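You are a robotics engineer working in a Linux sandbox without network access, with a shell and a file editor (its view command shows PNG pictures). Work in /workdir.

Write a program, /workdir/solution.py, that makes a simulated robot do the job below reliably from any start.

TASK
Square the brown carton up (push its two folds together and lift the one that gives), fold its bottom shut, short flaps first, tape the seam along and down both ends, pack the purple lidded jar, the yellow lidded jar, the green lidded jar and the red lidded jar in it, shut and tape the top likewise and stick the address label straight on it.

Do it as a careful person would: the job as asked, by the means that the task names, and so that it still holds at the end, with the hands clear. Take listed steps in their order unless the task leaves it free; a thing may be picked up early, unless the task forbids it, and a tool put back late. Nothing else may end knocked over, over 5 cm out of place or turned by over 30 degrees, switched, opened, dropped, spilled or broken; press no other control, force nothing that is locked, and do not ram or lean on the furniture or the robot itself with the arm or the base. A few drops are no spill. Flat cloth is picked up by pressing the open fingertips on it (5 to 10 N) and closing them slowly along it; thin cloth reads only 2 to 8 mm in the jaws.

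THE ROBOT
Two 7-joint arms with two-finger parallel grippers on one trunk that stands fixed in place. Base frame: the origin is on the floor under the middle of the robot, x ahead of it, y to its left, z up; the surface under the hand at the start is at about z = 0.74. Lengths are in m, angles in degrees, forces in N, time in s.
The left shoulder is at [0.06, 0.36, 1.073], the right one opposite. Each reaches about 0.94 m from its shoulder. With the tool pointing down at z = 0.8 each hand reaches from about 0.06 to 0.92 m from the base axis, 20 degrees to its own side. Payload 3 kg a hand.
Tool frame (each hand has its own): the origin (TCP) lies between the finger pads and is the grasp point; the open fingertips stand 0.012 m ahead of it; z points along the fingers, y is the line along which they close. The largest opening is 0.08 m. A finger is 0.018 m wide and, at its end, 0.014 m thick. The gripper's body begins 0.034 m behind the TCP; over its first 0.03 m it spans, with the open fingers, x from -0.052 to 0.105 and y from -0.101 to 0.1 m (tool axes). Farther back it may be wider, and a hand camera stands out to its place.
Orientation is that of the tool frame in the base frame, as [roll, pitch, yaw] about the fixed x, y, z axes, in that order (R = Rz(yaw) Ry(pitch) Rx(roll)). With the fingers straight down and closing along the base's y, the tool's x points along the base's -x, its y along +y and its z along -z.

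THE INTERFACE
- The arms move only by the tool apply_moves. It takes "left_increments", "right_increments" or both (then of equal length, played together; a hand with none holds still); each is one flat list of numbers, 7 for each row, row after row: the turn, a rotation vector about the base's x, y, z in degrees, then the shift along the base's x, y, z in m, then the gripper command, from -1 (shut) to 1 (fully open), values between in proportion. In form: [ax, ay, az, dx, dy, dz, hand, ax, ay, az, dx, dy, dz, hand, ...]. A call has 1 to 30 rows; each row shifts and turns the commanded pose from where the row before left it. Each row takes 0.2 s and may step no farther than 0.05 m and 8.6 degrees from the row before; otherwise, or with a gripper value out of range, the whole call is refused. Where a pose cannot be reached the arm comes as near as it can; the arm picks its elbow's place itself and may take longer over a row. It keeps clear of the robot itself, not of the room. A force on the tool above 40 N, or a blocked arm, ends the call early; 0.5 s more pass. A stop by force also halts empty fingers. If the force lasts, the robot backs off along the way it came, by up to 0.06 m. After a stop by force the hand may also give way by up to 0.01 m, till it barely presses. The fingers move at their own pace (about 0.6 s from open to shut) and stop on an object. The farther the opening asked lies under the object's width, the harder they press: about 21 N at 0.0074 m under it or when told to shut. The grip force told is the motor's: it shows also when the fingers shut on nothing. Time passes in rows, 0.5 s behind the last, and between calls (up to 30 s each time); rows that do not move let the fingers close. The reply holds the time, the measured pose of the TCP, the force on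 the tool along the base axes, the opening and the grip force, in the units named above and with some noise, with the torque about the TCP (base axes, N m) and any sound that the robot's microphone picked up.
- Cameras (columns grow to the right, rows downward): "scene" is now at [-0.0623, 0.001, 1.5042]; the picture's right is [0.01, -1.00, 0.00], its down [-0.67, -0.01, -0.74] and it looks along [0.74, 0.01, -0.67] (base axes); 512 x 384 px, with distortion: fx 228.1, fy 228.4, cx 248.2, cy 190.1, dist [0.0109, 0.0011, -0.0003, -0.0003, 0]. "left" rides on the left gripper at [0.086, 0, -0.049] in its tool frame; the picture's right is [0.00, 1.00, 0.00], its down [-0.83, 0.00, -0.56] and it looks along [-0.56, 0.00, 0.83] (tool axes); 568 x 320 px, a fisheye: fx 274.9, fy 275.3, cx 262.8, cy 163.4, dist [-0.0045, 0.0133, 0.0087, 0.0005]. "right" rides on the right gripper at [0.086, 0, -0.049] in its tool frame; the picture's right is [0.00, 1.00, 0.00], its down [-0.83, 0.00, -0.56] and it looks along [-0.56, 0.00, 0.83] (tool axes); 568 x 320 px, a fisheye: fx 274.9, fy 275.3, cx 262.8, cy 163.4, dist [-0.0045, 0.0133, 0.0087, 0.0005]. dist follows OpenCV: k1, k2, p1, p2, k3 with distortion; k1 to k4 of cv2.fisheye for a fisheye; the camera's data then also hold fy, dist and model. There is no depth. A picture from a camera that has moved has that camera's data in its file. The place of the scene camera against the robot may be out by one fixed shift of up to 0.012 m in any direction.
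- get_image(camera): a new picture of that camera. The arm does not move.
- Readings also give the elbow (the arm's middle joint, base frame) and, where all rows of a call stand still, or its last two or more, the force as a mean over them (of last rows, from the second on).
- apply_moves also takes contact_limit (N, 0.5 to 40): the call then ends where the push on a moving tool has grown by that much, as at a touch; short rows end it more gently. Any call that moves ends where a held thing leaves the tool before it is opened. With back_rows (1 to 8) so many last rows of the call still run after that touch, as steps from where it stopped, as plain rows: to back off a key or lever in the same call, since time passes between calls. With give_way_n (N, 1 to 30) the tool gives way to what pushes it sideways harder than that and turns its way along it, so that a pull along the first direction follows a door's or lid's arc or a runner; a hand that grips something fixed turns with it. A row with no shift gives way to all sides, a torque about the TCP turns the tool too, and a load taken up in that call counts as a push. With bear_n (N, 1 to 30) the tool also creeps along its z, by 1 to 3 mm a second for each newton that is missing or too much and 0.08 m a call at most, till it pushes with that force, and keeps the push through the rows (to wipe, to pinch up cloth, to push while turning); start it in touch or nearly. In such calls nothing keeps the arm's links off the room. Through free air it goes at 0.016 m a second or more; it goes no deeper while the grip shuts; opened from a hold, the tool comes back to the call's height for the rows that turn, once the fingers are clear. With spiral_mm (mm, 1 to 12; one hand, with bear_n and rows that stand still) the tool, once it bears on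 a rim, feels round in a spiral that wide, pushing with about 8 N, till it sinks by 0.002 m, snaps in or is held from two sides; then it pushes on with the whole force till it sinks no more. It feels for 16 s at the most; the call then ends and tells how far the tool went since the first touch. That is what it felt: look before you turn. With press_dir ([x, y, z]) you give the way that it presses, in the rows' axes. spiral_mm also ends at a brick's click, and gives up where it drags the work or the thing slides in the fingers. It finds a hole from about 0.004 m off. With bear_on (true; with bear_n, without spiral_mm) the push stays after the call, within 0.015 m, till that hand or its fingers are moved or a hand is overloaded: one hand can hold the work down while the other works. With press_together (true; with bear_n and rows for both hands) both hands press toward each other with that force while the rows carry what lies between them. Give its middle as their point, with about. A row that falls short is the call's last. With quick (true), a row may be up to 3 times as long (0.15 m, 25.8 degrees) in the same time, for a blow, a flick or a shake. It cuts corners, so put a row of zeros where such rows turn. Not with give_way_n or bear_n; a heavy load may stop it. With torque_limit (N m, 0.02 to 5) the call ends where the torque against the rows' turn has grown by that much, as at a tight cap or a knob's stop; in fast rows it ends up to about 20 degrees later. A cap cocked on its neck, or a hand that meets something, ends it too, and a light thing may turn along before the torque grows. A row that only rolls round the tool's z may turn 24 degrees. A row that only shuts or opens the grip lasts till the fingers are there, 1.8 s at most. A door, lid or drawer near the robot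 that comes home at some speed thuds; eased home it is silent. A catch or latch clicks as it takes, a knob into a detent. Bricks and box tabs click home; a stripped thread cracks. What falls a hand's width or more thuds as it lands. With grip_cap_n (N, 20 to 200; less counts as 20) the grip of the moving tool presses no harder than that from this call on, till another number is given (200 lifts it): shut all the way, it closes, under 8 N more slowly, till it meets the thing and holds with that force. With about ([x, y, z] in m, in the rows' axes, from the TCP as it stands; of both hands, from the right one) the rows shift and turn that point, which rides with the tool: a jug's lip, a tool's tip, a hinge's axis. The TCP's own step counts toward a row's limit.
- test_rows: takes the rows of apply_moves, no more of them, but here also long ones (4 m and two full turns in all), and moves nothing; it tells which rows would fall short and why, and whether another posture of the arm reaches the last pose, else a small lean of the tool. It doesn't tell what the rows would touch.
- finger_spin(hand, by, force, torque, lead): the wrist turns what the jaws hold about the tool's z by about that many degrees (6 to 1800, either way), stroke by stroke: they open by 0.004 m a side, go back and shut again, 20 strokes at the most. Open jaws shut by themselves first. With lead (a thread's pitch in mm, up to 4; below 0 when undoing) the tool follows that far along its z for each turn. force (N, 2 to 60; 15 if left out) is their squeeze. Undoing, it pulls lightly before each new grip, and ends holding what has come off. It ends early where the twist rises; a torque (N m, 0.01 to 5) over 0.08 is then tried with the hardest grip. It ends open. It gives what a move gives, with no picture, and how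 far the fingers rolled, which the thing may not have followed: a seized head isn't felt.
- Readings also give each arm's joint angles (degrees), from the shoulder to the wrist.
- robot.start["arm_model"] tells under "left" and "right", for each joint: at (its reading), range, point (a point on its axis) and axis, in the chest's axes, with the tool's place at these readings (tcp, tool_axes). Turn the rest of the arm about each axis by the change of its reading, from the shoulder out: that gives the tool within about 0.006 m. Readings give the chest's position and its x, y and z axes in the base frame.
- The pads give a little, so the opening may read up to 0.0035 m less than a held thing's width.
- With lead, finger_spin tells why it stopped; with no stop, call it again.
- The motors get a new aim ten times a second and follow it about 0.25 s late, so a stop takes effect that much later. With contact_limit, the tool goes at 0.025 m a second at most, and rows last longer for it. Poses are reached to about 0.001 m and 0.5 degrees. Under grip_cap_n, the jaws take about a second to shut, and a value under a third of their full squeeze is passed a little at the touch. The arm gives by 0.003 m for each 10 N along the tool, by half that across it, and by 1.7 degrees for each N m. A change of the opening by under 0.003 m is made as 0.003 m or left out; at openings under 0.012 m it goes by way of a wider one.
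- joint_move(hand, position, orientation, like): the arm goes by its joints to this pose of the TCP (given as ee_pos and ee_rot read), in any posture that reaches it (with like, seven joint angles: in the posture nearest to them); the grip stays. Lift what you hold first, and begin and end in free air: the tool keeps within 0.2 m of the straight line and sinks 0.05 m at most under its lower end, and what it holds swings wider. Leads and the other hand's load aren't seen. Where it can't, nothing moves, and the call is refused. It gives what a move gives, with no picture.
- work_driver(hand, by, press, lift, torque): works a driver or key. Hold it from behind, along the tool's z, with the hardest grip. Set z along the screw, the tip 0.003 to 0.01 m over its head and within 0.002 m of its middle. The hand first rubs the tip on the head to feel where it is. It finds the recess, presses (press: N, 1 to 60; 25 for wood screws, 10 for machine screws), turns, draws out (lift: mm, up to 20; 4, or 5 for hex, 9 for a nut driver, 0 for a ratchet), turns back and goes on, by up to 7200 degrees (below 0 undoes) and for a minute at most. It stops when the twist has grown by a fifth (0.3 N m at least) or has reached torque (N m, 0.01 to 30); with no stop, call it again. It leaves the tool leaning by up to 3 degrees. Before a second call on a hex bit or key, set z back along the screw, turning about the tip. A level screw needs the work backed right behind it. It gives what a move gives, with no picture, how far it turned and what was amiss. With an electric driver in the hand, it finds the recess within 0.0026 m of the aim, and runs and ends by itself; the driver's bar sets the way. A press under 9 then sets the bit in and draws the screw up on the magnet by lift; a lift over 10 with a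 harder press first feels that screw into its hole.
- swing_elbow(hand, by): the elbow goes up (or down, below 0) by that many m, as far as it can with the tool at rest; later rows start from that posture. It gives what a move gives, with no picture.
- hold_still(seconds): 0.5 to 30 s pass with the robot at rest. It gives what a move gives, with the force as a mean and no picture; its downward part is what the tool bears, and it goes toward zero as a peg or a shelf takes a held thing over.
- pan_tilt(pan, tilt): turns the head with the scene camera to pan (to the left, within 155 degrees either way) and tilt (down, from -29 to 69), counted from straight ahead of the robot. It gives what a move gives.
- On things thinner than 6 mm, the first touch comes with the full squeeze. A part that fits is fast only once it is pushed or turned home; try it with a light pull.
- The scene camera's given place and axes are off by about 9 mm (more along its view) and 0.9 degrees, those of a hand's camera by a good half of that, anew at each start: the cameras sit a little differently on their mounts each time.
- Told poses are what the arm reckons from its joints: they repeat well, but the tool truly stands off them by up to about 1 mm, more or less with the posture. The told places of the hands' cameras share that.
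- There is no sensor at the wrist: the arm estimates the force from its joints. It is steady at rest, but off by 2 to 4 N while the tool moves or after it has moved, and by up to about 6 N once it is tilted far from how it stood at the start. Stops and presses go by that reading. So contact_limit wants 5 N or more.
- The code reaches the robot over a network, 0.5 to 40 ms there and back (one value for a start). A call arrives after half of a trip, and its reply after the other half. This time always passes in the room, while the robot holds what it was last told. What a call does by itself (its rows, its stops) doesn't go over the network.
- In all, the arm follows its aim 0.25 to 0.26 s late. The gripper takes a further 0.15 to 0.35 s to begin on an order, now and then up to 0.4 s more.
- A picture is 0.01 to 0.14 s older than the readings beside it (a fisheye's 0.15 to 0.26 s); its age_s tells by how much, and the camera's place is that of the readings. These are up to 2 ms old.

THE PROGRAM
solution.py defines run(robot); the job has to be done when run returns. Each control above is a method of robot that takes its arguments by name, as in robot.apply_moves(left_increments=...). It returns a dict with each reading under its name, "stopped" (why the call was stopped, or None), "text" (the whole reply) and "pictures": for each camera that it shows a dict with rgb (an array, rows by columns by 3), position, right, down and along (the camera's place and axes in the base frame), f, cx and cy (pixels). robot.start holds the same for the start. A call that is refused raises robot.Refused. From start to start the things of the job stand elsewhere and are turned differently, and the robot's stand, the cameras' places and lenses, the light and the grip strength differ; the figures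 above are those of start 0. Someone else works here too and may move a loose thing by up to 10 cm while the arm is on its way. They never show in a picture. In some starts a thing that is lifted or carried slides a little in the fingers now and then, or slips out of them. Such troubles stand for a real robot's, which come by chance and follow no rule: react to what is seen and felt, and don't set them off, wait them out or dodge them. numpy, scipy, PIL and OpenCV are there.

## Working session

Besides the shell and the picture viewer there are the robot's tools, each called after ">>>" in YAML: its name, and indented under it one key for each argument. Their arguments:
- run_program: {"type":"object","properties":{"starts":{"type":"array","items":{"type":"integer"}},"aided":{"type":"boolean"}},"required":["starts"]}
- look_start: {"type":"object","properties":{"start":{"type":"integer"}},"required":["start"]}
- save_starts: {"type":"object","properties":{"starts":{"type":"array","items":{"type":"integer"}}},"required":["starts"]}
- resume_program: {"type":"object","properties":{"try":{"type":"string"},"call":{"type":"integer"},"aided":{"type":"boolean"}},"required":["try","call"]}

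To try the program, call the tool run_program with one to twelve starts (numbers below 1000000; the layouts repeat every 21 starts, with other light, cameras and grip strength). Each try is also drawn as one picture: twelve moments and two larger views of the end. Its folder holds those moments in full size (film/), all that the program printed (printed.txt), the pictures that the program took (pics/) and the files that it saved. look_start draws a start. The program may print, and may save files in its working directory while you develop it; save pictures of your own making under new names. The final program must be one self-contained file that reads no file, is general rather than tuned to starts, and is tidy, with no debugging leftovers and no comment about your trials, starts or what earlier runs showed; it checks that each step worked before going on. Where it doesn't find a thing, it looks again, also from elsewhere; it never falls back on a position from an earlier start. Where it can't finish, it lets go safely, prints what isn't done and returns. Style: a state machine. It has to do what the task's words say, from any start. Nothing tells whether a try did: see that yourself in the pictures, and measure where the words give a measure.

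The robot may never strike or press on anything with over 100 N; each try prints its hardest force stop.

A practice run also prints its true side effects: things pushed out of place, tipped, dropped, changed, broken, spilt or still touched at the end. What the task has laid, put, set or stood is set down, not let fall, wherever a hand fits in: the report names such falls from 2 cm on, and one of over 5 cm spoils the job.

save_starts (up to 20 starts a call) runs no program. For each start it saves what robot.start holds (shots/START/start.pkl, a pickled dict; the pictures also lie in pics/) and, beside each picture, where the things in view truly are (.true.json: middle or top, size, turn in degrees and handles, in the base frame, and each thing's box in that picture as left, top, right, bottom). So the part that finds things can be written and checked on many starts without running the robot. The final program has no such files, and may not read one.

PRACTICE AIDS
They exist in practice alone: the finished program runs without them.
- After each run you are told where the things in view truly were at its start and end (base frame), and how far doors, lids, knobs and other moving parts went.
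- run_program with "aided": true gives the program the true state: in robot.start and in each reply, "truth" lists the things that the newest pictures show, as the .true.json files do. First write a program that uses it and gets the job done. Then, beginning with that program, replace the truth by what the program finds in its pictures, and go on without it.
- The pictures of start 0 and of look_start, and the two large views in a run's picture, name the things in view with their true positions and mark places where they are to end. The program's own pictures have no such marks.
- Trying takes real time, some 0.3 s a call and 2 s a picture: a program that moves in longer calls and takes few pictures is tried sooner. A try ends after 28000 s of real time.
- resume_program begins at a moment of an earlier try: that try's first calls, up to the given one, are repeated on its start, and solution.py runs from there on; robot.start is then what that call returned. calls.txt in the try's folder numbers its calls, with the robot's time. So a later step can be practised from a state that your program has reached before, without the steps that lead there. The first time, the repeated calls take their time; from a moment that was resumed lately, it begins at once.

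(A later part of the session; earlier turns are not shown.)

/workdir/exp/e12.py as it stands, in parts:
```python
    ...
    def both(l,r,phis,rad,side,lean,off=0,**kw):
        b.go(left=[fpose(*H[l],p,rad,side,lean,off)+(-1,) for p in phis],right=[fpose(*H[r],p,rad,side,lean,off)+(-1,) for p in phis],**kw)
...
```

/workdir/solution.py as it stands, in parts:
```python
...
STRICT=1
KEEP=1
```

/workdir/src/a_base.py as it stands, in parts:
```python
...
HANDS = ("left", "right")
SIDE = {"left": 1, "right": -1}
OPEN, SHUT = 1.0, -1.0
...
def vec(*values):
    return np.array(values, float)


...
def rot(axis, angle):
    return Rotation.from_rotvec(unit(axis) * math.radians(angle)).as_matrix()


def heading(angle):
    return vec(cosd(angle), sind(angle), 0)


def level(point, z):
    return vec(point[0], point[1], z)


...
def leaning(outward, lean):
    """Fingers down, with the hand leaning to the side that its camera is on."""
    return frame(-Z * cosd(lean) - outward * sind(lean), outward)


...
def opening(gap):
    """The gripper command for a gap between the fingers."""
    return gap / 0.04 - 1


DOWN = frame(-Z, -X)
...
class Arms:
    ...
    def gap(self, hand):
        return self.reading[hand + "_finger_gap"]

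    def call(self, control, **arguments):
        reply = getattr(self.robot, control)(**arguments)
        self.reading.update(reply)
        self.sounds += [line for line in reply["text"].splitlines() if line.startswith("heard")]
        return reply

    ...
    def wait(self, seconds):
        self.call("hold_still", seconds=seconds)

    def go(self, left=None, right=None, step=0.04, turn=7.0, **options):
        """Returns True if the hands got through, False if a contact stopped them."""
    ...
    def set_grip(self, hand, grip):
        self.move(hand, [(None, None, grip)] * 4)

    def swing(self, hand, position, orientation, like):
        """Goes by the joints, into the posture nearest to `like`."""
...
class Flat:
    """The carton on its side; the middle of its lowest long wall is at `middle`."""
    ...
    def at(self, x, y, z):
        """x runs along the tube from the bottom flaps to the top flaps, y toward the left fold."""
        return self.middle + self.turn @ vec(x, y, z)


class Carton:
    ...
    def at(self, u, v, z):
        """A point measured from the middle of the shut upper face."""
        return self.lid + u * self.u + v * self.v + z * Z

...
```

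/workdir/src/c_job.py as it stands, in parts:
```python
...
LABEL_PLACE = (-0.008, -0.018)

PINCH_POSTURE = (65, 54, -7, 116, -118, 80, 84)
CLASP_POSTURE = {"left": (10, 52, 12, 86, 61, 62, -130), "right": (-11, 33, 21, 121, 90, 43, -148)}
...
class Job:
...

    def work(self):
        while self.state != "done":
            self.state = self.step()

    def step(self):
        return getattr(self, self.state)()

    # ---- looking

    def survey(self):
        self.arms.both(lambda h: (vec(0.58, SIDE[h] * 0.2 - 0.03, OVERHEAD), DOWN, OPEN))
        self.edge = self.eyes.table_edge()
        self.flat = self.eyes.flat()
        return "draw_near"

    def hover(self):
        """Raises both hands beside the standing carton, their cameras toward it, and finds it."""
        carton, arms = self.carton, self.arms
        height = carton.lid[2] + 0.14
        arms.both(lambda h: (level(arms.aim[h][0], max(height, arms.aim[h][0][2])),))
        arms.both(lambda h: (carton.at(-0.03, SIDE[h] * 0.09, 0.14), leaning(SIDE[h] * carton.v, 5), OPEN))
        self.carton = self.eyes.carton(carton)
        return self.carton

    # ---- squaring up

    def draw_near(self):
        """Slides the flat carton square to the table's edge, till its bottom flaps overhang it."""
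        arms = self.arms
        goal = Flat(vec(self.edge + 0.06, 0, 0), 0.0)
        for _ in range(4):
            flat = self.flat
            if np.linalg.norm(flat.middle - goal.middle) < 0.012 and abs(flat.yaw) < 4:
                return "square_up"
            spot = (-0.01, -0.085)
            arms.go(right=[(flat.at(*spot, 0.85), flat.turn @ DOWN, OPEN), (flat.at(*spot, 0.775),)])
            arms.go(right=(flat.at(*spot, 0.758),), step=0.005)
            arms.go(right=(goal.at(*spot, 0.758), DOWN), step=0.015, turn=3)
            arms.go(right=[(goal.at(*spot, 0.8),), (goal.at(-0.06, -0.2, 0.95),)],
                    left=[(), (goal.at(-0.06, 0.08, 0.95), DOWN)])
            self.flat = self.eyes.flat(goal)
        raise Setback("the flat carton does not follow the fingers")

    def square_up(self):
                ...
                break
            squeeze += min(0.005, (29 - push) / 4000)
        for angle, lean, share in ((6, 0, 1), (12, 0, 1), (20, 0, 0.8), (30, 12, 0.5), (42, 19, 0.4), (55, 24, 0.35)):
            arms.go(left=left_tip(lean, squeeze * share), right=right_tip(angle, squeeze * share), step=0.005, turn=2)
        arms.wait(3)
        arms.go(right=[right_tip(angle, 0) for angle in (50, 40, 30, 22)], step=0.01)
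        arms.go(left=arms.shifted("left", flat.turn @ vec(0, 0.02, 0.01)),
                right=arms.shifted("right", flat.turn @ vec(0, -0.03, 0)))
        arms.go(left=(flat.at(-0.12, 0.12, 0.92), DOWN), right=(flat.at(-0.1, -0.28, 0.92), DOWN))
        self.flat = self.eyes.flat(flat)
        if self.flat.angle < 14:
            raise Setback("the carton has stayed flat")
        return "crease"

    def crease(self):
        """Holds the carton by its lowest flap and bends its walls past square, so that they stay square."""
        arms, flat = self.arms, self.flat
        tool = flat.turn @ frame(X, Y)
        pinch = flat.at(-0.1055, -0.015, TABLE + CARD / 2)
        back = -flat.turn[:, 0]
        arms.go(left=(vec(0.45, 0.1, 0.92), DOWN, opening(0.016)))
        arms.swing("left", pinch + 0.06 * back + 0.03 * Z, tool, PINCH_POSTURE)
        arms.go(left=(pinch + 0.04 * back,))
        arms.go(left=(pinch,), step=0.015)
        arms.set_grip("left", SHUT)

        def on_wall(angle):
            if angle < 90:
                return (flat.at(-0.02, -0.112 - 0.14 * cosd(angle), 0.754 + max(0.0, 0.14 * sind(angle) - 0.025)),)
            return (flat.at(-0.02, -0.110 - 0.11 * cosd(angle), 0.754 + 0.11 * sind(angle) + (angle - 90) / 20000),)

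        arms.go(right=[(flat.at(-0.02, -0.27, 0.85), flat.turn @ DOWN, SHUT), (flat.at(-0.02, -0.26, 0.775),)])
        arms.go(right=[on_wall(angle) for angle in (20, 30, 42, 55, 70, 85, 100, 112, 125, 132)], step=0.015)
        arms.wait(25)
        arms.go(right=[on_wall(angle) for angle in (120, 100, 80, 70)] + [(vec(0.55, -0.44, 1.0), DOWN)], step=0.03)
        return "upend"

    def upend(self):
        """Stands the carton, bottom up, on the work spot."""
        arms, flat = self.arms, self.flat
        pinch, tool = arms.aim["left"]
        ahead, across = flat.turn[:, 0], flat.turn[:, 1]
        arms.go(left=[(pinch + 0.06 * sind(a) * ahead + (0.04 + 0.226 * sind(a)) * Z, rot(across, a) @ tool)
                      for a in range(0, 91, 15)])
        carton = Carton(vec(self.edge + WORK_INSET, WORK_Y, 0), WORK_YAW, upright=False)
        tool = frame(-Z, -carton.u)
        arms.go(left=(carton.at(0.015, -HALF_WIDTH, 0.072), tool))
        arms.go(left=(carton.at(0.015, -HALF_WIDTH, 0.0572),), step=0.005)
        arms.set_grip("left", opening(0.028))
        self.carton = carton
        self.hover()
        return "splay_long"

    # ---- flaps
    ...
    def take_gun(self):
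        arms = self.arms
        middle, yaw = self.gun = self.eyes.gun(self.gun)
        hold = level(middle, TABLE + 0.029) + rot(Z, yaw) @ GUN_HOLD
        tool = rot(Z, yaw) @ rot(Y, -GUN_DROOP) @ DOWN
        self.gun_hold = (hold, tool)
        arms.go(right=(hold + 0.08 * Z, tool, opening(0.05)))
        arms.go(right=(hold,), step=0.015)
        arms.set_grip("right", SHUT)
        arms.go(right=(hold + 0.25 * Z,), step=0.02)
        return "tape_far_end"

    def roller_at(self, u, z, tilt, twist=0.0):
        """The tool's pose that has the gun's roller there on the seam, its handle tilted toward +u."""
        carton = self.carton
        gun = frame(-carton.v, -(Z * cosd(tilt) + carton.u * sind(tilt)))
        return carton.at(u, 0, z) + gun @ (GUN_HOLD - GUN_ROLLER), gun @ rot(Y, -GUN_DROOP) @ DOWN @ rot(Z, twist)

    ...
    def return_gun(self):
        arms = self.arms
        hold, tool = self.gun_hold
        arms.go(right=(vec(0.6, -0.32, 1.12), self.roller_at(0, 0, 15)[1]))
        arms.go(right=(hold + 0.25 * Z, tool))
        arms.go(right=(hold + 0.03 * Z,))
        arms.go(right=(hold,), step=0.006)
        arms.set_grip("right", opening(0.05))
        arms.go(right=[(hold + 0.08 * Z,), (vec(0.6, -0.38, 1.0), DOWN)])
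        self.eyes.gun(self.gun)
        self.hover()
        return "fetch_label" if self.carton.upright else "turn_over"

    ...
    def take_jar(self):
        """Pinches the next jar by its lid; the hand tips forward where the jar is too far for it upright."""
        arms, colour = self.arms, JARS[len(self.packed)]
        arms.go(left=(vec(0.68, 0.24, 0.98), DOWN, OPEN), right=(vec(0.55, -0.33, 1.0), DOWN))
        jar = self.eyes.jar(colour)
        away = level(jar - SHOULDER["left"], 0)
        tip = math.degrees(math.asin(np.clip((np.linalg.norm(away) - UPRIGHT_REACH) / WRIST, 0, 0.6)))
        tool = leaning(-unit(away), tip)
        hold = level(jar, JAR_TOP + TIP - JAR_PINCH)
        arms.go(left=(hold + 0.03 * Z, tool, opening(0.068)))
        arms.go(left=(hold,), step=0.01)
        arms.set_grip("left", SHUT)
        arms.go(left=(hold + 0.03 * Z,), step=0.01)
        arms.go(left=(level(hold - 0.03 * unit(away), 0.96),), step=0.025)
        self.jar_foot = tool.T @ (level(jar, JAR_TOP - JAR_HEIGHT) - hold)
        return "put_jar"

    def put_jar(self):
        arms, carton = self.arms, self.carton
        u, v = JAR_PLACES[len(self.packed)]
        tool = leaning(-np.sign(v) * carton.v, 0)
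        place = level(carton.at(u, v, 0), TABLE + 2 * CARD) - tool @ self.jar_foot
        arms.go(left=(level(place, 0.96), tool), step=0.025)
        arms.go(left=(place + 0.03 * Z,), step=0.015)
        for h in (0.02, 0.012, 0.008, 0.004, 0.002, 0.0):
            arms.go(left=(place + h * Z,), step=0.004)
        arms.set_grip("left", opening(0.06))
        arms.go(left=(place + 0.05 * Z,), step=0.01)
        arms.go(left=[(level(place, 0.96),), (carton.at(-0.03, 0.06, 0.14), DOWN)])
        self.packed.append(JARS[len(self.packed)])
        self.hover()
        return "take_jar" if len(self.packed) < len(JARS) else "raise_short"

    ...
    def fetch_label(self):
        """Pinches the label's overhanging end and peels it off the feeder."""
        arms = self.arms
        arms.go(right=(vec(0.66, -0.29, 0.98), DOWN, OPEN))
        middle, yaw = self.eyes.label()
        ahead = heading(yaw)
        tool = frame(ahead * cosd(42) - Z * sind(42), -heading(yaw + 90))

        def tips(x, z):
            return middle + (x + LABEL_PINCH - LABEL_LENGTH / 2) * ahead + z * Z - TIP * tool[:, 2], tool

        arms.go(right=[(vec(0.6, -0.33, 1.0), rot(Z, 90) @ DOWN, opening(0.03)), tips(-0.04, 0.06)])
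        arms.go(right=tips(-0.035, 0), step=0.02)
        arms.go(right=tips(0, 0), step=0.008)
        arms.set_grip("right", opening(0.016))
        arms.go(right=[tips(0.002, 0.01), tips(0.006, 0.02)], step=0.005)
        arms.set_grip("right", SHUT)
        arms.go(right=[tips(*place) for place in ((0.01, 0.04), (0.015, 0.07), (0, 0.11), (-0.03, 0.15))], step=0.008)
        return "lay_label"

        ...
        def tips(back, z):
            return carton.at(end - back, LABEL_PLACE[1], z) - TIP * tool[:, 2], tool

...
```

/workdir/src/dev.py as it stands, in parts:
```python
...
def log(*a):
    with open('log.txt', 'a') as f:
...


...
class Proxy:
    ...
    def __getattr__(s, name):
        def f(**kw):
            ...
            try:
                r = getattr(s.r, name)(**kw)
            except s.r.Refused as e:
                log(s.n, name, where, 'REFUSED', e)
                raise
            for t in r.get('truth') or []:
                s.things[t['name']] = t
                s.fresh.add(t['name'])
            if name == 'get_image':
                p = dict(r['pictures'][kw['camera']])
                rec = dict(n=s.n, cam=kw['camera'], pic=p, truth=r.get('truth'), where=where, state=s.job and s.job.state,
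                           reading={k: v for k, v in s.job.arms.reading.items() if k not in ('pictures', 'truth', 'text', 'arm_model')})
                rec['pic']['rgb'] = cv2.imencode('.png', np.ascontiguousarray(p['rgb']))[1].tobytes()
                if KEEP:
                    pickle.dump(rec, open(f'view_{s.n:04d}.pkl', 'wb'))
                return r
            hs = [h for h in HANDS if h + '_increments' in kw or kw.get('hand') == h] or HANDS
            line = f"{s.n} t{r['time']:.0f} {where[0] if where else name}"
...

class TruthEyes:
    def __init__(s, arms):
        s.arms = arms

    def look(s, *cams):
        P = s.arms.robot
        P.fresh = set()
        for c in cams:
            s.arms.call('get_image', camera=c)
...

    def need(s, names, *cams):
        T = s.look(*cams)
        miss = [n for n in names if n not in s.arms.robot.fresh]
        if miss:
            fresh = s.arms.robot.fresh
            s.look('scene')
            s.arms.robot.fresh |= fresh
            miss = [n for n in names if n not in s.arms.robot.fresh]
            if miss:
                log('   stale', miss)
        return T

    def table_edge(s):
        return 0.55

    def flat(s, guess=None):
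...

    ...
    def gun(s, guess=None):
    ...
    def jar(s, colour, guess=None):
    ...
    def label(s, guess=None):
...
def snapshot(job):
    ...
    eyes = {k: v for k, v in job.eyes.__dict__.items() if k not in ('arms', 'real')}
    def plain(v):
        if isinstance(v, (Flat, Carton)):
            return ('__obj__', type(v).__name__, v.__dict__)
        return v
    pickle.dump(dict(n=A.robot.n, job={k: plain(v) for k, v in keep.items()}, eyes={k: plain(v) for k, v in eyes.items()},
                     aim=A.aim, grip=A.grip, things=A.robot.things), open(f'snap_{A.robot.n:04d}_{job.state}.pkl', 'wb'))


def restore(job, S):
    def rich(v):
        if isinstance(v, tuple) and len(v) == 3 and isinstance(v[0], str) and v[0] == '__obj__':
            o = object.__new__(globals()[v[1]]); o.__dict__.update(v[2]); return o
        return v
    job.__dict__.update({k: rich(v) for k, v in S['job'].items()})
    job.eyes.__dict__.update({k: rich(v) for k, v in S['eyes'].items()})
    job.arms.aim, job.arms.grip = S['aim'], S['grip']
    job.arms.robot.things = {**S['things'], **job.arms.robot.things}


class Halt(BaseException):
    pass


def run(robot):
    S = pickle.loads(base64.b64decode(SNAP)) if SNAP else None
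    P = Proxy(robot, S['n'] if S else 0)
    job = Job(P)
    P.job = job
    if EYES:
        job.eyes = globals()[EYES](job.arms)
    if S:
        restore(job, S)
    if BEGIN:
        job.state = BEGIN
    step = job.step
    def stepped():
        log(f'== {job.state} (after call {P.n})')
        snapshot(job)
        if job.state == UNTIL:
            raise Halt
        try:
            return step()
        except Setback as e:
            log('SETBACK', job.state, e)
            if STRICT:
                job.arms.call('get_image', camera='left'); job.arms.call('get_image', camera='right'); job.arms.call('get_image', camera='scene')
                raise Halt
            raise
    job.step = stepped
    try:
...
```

```bash
cd /workdir && python3 - <<'E'
s=open('/workdir/src/c_job.py').read()
old=s[s.index("    def work(self):"):s.index("    def hover(self):")]
new='''    def work(self):
        while self.state != "done":
            try:
                self.state = self.step()
            except Setback as trouble:
                self.state = self.recover(trouble)

    def step(self):
        return getattr(self, self.state)()

    def recover(self, trouble):
        arms = self.arms
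        if self.state in ("take_jar", "put_jar") and arms.gap("left") < 0.03:
            arms.go(left=(level(arms.aim["left"][0], 0.98), None, OPEN))
            self.hover()
            return "take_jar"
        if self.state in ("take_gun", "tape_far_end") and arms.gap("right") < 0.01:
            arms.go(right=[(level(arms.aim["right"][0], 1.1), None, OPEN), (vec(0.6, -0.42, 1.0), DOWN)])
            return "take_gun"
        raise trouble

    # ---- looking

    def survey(self):
        """Shows each hand's camera its side of the table from several sides, to learn how it truly sits."""
        arms, views = self.arms, {h: [] for h in HANDS}
        for x, y, z, turn in SURVEY:
            arms.both(lambda h: (vec(x, SIDE[h] * y - 0.03, z), rot(Z, SIDE[h] * turn) @ DOWN, OPEN))
            for view, hand in zip(self.eyes.shoot(*HANDS), HANDS):
                views[hand].append(view)
        self.eyes.calibrate(views)
        self.edge = self.eyes.table_edge(views["left"] + views["right"])
        self.look_flat(Flat(vec(self.edge + 0.17, 0.01, 0), 0.0))
        return "draw_near"

    def look_flat(self, guess):
        self.arms.both(lambda h: (level(self.arms.aim[h][0], max(0.93, self.arms.aim[h][0][2])),))
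        self.arms.both(lambda h: (guess.at(-0.04, SIDE[h] * 0.13 - 0.06, 0.97), leaning(heading(SIDE[h] * 110), 0), OPEN))
        self.flat = self.eyes.flat(guess)

'''
s=s.replace(old,new)
s=s.replace('''PINCH_POSTURE =''','''SURVEY = ((0.52, 0.3, 1.03, 0), (0.62, 0.24, 0.93, 70), (0.56, 0.33, 0.88, 0), (0.62, 0.42, 0.93, -70), (0.6, 0.2, 1.03, -20))

LABEL_POSTURE = (-50, 57, 58, 108, -135, 25, 10)
PINCH_POSTURE =''',1)
s=s.replace('''            arms.go(right=[(goal.at(*spot, 0.8),), (goal.at(-0.06, -0.2, 0.95),)],
                    left=[(), (goal.at(-0.06, 0.08, 0.95), DOWN)])
            self.flat = self.eyes.flat(goal)
''','''            self.look_flat(goal)
''')
s=s.replace('''            spot = (-0.01, -0.085)
            arms.go(right=[(flat.at(*spot, 0.85), flat.turn @ DOWN, OPEN), (flat.at(*spot, 0.775),)])
''','''            spot = (-0.01, -0.085)
            arms.go(left=(vec(0.6, 0.25, 0.97),), right=[(flat.at(*spot, 0.85), flat.turn @ DOWN, OPEN), (flat.at(*spot, 0.775),)])
''')
s=s.replace('''        arms.go(left=(flat.at(-0.12, 0.12, 0.92), DOWN), right=(flat.at(-0.1, -0.28, 0.92), DOWN))
        self.flat = self.eyes.flat(flat)
''','''        self.look_flat(Flat(flat.middle, flat.yaw, 22.0))
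''')
s=s.replace('''        arms.go(left=(vec(0.45, 0.1, 0.92), DOWN, opening(0.016)))''','''        arms.go(left=(vec(0.45, 0.1, 0.92), DOWN, opening(0.016)), right=(flat.at(-0.05, -0.28, 0.95), DOWN))''')
s=s.replace('''        arms.go(right=[(vec(0.6, -0.33, 1.0), rot(Z, 90) @ DOWN, opening(0.03)), tips(-0.04, 0.06)])
''','''        arms.go(right=(vec(0.6, -0.33, 1.0), rot(Z, 90) @ DOWN, opening(0.03)))
        arms.swing("right", *tips(-0.06, 0.13), LABEL_POSTURE)
        arms.go(right=tips(-0.04, 0.07))
        self.eyes.label((middle, yaw))
''')
s=s.replace('''        arms.go(right=(hold + 0.08 * Z, tool, opening(0.05)))
        arms.go(right=(hold,), step=0.015)
        arms.set_grip("right", SHUT)
        arms.go(right=(hold + 0.25 * Z,), step=0.02)
''','''        arms.go(right=(hold + 0.1 * Z, tool, opening(0.05)))
        self.eyes.gun(self.gun)
        arms.go(right=(hold,), step=0.015)
        arms.set_grip("right", SHUT)
        self.eyes.shoot("right")
        arms.go(right=(hold + 0.25 * Z,), step=0.02)
        self.eyes.shoot("right")
''')
s=s.replace('''        arms.go(left=(hold + 0.03 * Z, tool, opening(0.068)))
''','''        arms.go(left=(hold + 0.06 * Z, tool, opening(0.068)))
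        self.eyes.jar(colour, jar)
''')
s=s.replace('''        for h in (0.02, 0.012, 0.008, 0.004, 0.002, 0.0):
            arms.go(left=(place + h * Z,), step=0.004)
''','''        self.eyes.shoot("left")
        arms.go(left=(place + 0.012 * Z,), step=0.006)
        arms.go(left=(place,), step=0.003)
''')
s=s.replace('''        self.eyes.gun(self.gun)
        self.hover()
        return "fetch_label" if self.carton.upright else "turn_over"
''','''        self.eyes.gun(self.gun)
        self.hover()
        return "check_tape"

    def check_tape(self):
        carton = self.carton
        self.arms.go(left=(carton.at(-0.14, 0.03, 0.1), leaning(-carton.u, 10)),
                     right=(carton.at(0.13, -0.03, 0.1), leaning(carton.u, -5)))
        self.eyes.shoot(*HANDS)
        self.hover()
        return "fetch_label" if self.carton.upright else "turn_over"
''')
s=s.replace('''        arms.go(right=(vec(0.6, -0.32, 1.12), self.roller_at(0, 0, 15)[1]))
        arms.go(right=(hold + 0.25 * Z, tool))
''','''        arms.go(right=(vec(0.6, -0.32, 1.12), self.roller_at(0, 0, 15)[1]))
        arms.go(right=(hold + 0.25 * Z, tool))
        self.eyes.shoot("right")
''')
s=s.replace('''        self.hover()
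        return "stand_clear"''','''        self.hover()
        self.eyes.label((carton.at(*LABEL_PLACE, 0), carton.yaw))
        return "stand_clear"''')
open('/workdir/src/c_job.py','w').write(s)

s=open('/workdir/src/dev.py').read()
old=s[s.index("class TruthEyes:"):s.index("    def need(s")]
new='''def plain(v):
    if isinstance(v, (Flat, Carton)):
        return ('__obj__', type(v).__name__, dict(v.__dict__))
    return v


def recorded(f):
    def g(s, *a):
        P = s.arms.robot
        n0 = P.n
        s.arms.wait(0.5)
        out = f(s, *a)
        if KEEP:
            pickle.dump(dict(method=f.__name__, args=[plain(x) for x in a], first=n0 + 1, last=P.n, out=plain(out), state=P.job.state,
                             fresh=set(P.fresh), things=dict(P.things)), open(f'case_{n0 + 1:04d}_{f.__name__}.pkl', 'wb'))
        return out
    return g


class TruthEyes:
    def __init__(s, arms):
        s.arms = arms

    def look(s, *cams):
        P = s.arms.robot
        P.fresh = set()
        for c in cams:
            s.arms.call('get_image', camera=c)
        return P.things

    def shoot(s, *cams):
        s.arms.wait(0.5)
        s.look(*cams)
        return cams

    def calibrate(s, views):
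        pass

'''
s=s.replace(old,new)
s=s.replace("    def table_edge(s):","    def table_edge(s, views):")
for m in ('flat','carton','gun','jar','label'):
    s=s.replace(f"    def {m}(s,",f"    @recorded\n    def {m}(s,")
s=s.replace('''    def plain(v):
        if isinstance(v, (Flat, Carton)):
            return ('__obj__', type(v).__name__, v.__dict__)
        return v
''','')
s=s.replace('''            log('SETBACK', job.state, e)
            if STRICT:
                job.arms.call('get_image', camera='left'); job.arms.call('get_image', camera='right'); job.arms.call('get_image', camera='scene')
                raise Halt
            raise''','''            log('SETBACK', job.state, e)
            for c in ('left', 'right', 'scene'):
                job.arms.call('get_image', camera=c)
            if STRICT:
                raise Halt
            raise''')
s=s.replace("            if name == 'get_image':\n","            if name == 'hold_still' and kw['seconds'] < 1:\n                return r\n            if name == 'get_image':\n")
open('/workdir/src/dev.py','w').write(s)
E
tools/build.py strict=0
```

```text
(no output)
```

>>> run_program:
  starts: [1,2,3]
  aided: true

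```text
start 1: the program ran to its end; ended at 271 s after 164 calls; force stops 0; side effects: jam carton back bottom is still touched; jam carton front bottom is still touched; picture: runs/058_start1/film.png
truly, at the start (base frame, m): brown carton middle [0.724, 0.006, 0.742], turned -105.0 degrees; purple lidded jar middle [0.762, 0.29, 0.782], turned -98.0 degrees; brown carton inside top [0.681, 0.017, 0.813], turned -105.0 degrees; yellow lidded jar middle [0.762, 0.2, 0.782], turned -80.0 degrees; green lidded jar middle [0.848, 0.29, 0.782], turned -85.0 degrees; red lidded jar middle [0.848, 0.2, 0.782], turned -102.0 degrees; address label middle [0.849, -0.3, 0.815], turned -83.0 degrees; brown carton right bottom flap middle [0.602, -0.133, 0.744], turned to -0.0 degrees (shut 90.0, open 0.0); brown carton back bottom flap middle [0.605, -0.108, 0.751], turned to 0.0 degrees (shut 90.0, open 0.0); brown carton back wall middle [0.688, -0.13, 0.751], turned to 178.0 degrees (shut 90.0, open 0.0); brown carton back top flap middle [0.772, -0.152, 0.751], turned to 0.0 degrees (shut 90.0, open 0.0); brown carton front bottom flap middle [0.64, 0.028, 0.742], turned to 0.0 degrees (shut 90.0, open 0.0); brown carton left bottom flap middle [0.65, 0.051, 0.748], turned to 0.0 degrees (shut 90.0, open 0.0); brown carton left wall middle [0.73, 0.03, 0.748], turned to 2.0 degrees (shut 90.0, open 0.0); red tape gun middle [0.746, -0.44, 0.769], turned 14.0 degrees; brown carton front top flap middle [0.807, -0.016, 0.742], turned to 0.0 degrees (shut 90.0, open 0.0)
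truly, at the end (base frame, m): brown carton middle [0.641, -0.164, 0.861], turned -4.0 degrees; purple lidded jar middle [0.762, 0.29, 0.782], turned -98.0 degrees; brown carton inside top [0.646, -0.092, 0.906], turned -4.0 degrees; yellow lidded jar middle [0.762, 0.2, 0.782], turned -80.0 degrees; green lidded jar middle [0.848, 0.29, 0.782], turned -85.0 degrees; red lidded jar middle [0.848, 0.2, 0.782], turned -102.0 degrees; address label middle [0.849, -0.3, 0.815], turned -83.0 degrees; brown carton left bottom flap middle [0.588, -0.089, 0.909], turned to 89.4 degrees (shut 90.0, open 0.0); brown carton front bottom flap middle [0.644, -0.129, 0.918], turned to 80.2 degrees (shut 90.0, open 0.0); brown carton back bottom flap middle [0.655, -0.056, 0.917], turned to 81.9 degrees (shut 90.0, open 0.0); brown carton left wall middle [0.553, -0.085, 0.861], turned to 87.5 degrees (shut 90.0, open 0.0); brown carton right wall middle [0.746, -0.1, 0.861], turned to 87.5 degrees (shut 90.0, open 0.0); brown carton back wall middle [0.657, -0.021, 0.861], turned to 92.5 degrees (shut 90.0, open 0.0); brown carton right bottom flap middle [0.71, -0.096, 0.909], turned to 89.4 degrees (shut 90.0, open 0.0); brown carton left top flap middle [0.553, -0.085, 0.779], turned to 0.0 degrees (shut 90.0, open 0.0); brown carton right top flap middle [0.746, -0.1, 0.779], turned to 0.5 degrees (shut 90.0, open 0.0)
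truly, parts that move: brown carton right bottom flap turns from 90 (shut) to 0 (open) degrees: -0 at the start, -0 to 102.1 on the way, 89.4 at the end; brown carton back bottom flap turns from 90 (shut) to 0 (open) degrees: 0 at the start, -88.6 to 90.6 on the way, 81.9 at the end; brown carton back wall turns from 90 (shut) to 0 (open) degrees: 178 at the start, 45.9 to 178 on the way, 92.5 at the end; brown carton back top flap turns from 90 (shut) to 0 (open) degrees: 0 at the start, -1 to 0.8 on the way, -0.2 at the end; brown carton front bottom flap turns from 90 (shut) to 0 (open) degrees: 0 at the start, -89.8 to 90.3 on the way, 80.2 at the end; brown carton left bottom flap turns from 90 (shut) to 0 (open) degrees: 0 at the start, 0 to 102.6 on the way, 89.4 at the end; brown carton left wall turns from 90 (shut) to 0 (open) degrees: 2 at the start, 2 to 90.4 on the way, 87.5 at the end; brown carton front top flap turns from 90 (shut) to 0 (open) degrees: 0 at the start, -2.3 to 5.7 on the way, 2.2 at the end

start 2: the program ran to its end; ended at 884 s after 509 calls; force stops 0; side effects: none; picture: runs/058_start2/film.png
truly, at the start (base frame, m): brown carton middle [0.735, 0.008, 0.742], turned -83.0 degrees; purple lidded jar middle [0.752, 0.287, 0.782], turned -87.0 degrees; brown carton inside top [0.691, 0.003, 0.813], turned -83.0 degrees; yellow lidded jar middle [0.769, 0.199, 0.782], turned -69.0 degrees; green lidded jar middle [0.836, 0.303, 0.782], turned -74.0 degrees; red lidded jar middle [0.854, 0.215, 0.782], turned -91.0 degrees; address label middle [0.851, -0.284, 0.815], turned -87.0 degrees; brown carton back bottom flap middle [0.665, -0.141, 0.751], turned to 0.0 degrees (shut 90.0, open 0.0); brown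 carton back wall middle [0.751, -0.131, 0.751], turned to 178.0 degrees (shut 90.0, open 0.0); parcel board middle [0.803, 0.251, 0.745], turned -79.0 degrees; brown carton front bottom flap middle [0.649, -0.002, 0.742], turned to 0.0 degrees (shut 90.0, open 0.0); red tape gun middle [0.737, -0.429, 0.769], turned 11.0 degrees; brown carton left bottom flap middle [0.65, 0.024, 0.748], turned to 0.0 degrees (shut 90.0, open 0.0); brown carton back top flap middle [0.837, -0.121, 0.751], turned to 0.0 degrees (shut 90.0, open 0.0); label feeder middle [0.877, -0.283, 0.777], turned -87.0 degrees; brown carton left wall middle [0.732, 0.033, 0.748], turned to 2.0 degrees (shut 90.0, open 0.0)
truly, at the end (base frame, m): brown carton middle [0.619, -0.152, 0.792], turned 168.0 degrees; address label middle [0.623, -0.096, 0.845], turned -102.0 degrees; brown carton front top flap middle [0.626, -0.117, 0.843], turned to 90.3 degrees (shut 90.0, open 0.0); brown carton right top flap middle [0.571, -0.068, 0.839], turned to 89.9 degrees (shut 90.0, open 0.0); brown carton left top flap middle [0.69, -0.095, 0.839], turned to 89.9 degrees (shut 90.0, open 0.0); brown carton right wall middle [0.536, -0.062, 0.792], turned to 87.4 degrees (shut 90.0, open 0.0); brown carton back top flap middle [0.635, -0.046, 0.843], turned to 90.2 degrees (shut 90.0, open 0.0); brown carton left wall middle [0.726, -0.101, 0.792], turned to 87.4 degrees (shut 90.0, open 0.0); red tape gun middle [0.737, -0.43, 0.769], turned 11.0 degrees; brown carton back wall middle [0.642, -0.011, 0.792], turned to 92.6 degrees (shut 90.0, open 0.0); parcel board middle [0.803, 0.251, 0.745], turned -79.0 degrees
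truly, parts that move: brown carton back bottom flap turns from 90 (shut) to 0 (open) degrees: 0 at the start, -88.6 to 90.4 on the way, 90 at the end; brown carton back wall turns from 90 (shut) to 0 (open) degrees: 178 at the start, 47 to 178 on the way, 92.6 at the end; brown carton front bottom flap turns from 90 (shut) to 0 (open) degrees: 0 at the start, -89.4 to 90.4 on the way, 90 at the end; brown carton left bottom flap turns from 90 (shut) to 0 (open) degrees: 0 at the start, 0 to 102.1 on the way, 89.7 at the end; brown carton back top flap turns from 90 (shut) to 0 (open) degrees: 0 at the start, -117.6 to 90.3 on the way, 90.2 at the end; brown carton left wall turns from 90 (shut) to 0 (open) degrees: 2 at the start, 2 to 89 on the way, 87.4 at the end; brown carton right bottom flap turns from 90 (shut) to 0 (open) degrees: -0 at the start, -0 to 102.8 on the way, 89.7 at the end; brown carton left top flap turns from 90 (shut) to 0 (open) degrees: 0 at the start, -101.5 to 100.5 on the way, 89.9 at the end

start 3: the program ran to its end; ended at 435 s after 260 calls; force stops 0; side effects: none; picture: runs/058_start3/film.png
truly, at the start (base frame, m): brown carton middle [0.722, -0.006, 0.742], turned -103.0 degrees; purple lidded jar middle [0.748, 0.287, 0.782], turned -85.0 degrees; brown carton inside top [0.678, 0.004, 0.813], turned -103.0 degrees; yellow lidded jar middle [0.768, 0.199, 0.782], turned -67.0 degrees; green lidded jar middle [0.832, 0.306, 0.782], turned -72.0 degrees; red lidded jar middle [0.852, 0.218, 0.782], turned -89.0 degrees; address label middle [0.848, -0.295, 0.815], turned -93.0 degrees; brown carton back wall middle [0.69, -0.142, 0.751], turned to 178.0 degrees (shut 90.0, open 0.0); brown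 carton back bottom flap middle [0.606, -0.123, 0.751], turned to 0.0 degrees (shut 90.0, open 0.0); brown carton right bottom flap middle [0.604, -0.148, 0.744], turned to -0.0 degrees (shut 90.0, open 0.0); brown carton back top flap middle [0.774, -0.162, 0.751], turned to 0.0 degrees (shut 90.0, open 0.0); brown carton left wall middle [0.727, 0.018, 0.748], turned to 2.0 degrees (shut 90.0, open 0.0); brown carton front bottom flap middle [0.637, 0.014, 0.742], turned to 0.0 degrees (shut 90.0, open 0.0); brown carton left bottom flap middle [0.647, 0.037, 0.748], turned to 0.0 degrees (shut 90.0, open 0.0); brown carton front top flap middle [0.806, -0.026, 0.742], turned to 0.0 degrees (shut 90.0, open 0.0); brown carton left top flap middle [0.807, 0.0, 0.748], turned to 0.0 degrees (shut 90.0, open 0.0)
truly, at the end (base frame, m): brown carton middle [0.644, -0.149, 0.792], turned 173.0 degrees; purple lidded jar middle [0.748, 0.287, 0.782], turned -87.0 degrees; brown carton inside top [0.652, -0.078, 0.748], turned 173.0 degrees; yellow lidded jar middle [0.768, 0.199, 0.782], turned -67.0 degrees; green lidded jar middle [0.832, 0.306, 0.782], turned -72.0 degrees; red lidded jar middle [0.852, 0.218, 0.782], turned -89.0 degrees; address label middle [0.848, -0.295, 0.815], turned -93.0 degrees; parcel board middle [0.8, 0.253, 0.745], turned -77.0 degrees; brown carton front top flap middle [0.64, -0.182, 0.856], turned to -69.4 degrees (shut 90.0, open 0.0); brown carton back top flap middle [0.658, 0.027, 0.855], turned to -70.2 degrees (shut 90.0, open 0.0); brown carton right top flap middle [0.519, -0.064, 0.851], turned to -70.7 degrees (shut 90.0, open 0.0); brown carton back wall middle [0.654, -0.006, 0.792], turned to 92.6 degrees (shut 90.0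, open 0.0); red tape gun middle [0.746, -0.421, 0.769], turned 10.0 degrees; brown carton right wall middle [0.553, -0.066, 0.792], turned to 87.4 degrees (shut 90.0, open 0.0); brown carton front bottom flap middle [0.648, -0.114, 0.742], turned to 90.2 degrees (shut 90.0, open 0.0); brown carton back bottom flap middle [0.65, -0.041, 0.742], turned to 90.2 degrees (shut 90.0, open 0.0)
truly, parts that move: brown carton back wall turns from 90 (shut) to 0 (open) degrees: 178 at the start, 46.4 to 178 on the way, 92.6 at the end; brown carton back bottom flap turns from 90 (shut) to 0 (open) degrees: 0 at the start, -88.6 to 90.4 on the way, 90.2 at the end; brown carton right bottom flap turns from 90 (shut) to 0 (open) degrees: -0 at the start, -0 to 101.2 on the way, 89.8 at the end; brown carton back top flap turns from 90 (shut) to 0 (open) degrees: 0 at the start, -118.5 to 3.1 on the way, -70.2 at the end; brown carton left wall turns from 90 (shut) to 0 (open) degrees: 2 at the start, 2 to 89.8 on the way, 87.4 at the end; brown carton front bottom flap turns from 90 (shut) to 0 (open) degrees: 0 at the start, -89.1 to 90.4 on the way, 90.2 at the end; brown carton left bottom flap turns from 90 (shut) to 0 (open) degrees: 0 at the start, 0 to 103.5 on the way, 89.8 at the end; brown carton front top flap turns from 90 (shut) to 0 (open) degrees: 0 at the start, -117.3 to 5.1 on the way, -69.4 at the end
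```

```bash
cd /workdir; cat > tools/sum.sh <<'E'
#!/bin/bash
# summary of the last N runs
for R in $(ls -d /workdir/runs/* | tail -${1:-1}); do echo "## $R  last: $(grep '^==' $R/log.txt | tail -1)"; grep -B${2:-1} "SETBACK\|STOP\|Error\|REFUSED" $R/log.txt | cut -c1-${3:-230}; done
E
chmod +x tools/sum.sh; tools/sum.sh 3
```

```text
## /workdir/runs/058_start1  last: == take_gun (after call 157)
152 t257 roll:574 |R [807,-98,1096] F[5.3,-0.3,-7.3] g26.6 T[0.17,-0.98,-0.24] >> heard: rip, rip
153 t260 roll:574 |R [803,-97,1130] F[0.7,2.6,-2.3] g0.0 >> heard: snap, thud STOP stopped in row 10 (right hand): the held thing left the tool; the commanded pose is now the measured one
SETBACK tape_far_end stopped in row 10 (right hand): the held thing left the tool; the commanded pose is now the measured one
--
161 t270 take_gun:558 |R [770,-200,912] F[0.3,1.3,-0.4] g49.5 q[26,53,-20,62,10,79,119] >> right hand out of reach, approached as far as the arm can: row 17 (row 17: the arm would meet the other arm; short by 0.014 m and 5.0 degre
SETBACK take_gun the right hand fell short of its aim
## /workdir/runs/058_start2  last: == stand_clear (after call 508)
## /workdir/runs/058_start3  last: == take_jar (after call 248)
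256 t433 take_jar:703 |L [747,287,815] F[0.7,-1.2,-1.0] g49.7
257 t434 take_jar:704 |L [747,287,844] F[0.7,-0.7,0.6] g39.5 STOP stopped in row 3 (left hand): the held thing left the tool; the commanded pose is now the measured one
SETBACK take_jar stopped in row 3 (left hand): the held thing left the tool; the commanded pose is now the measured one
```

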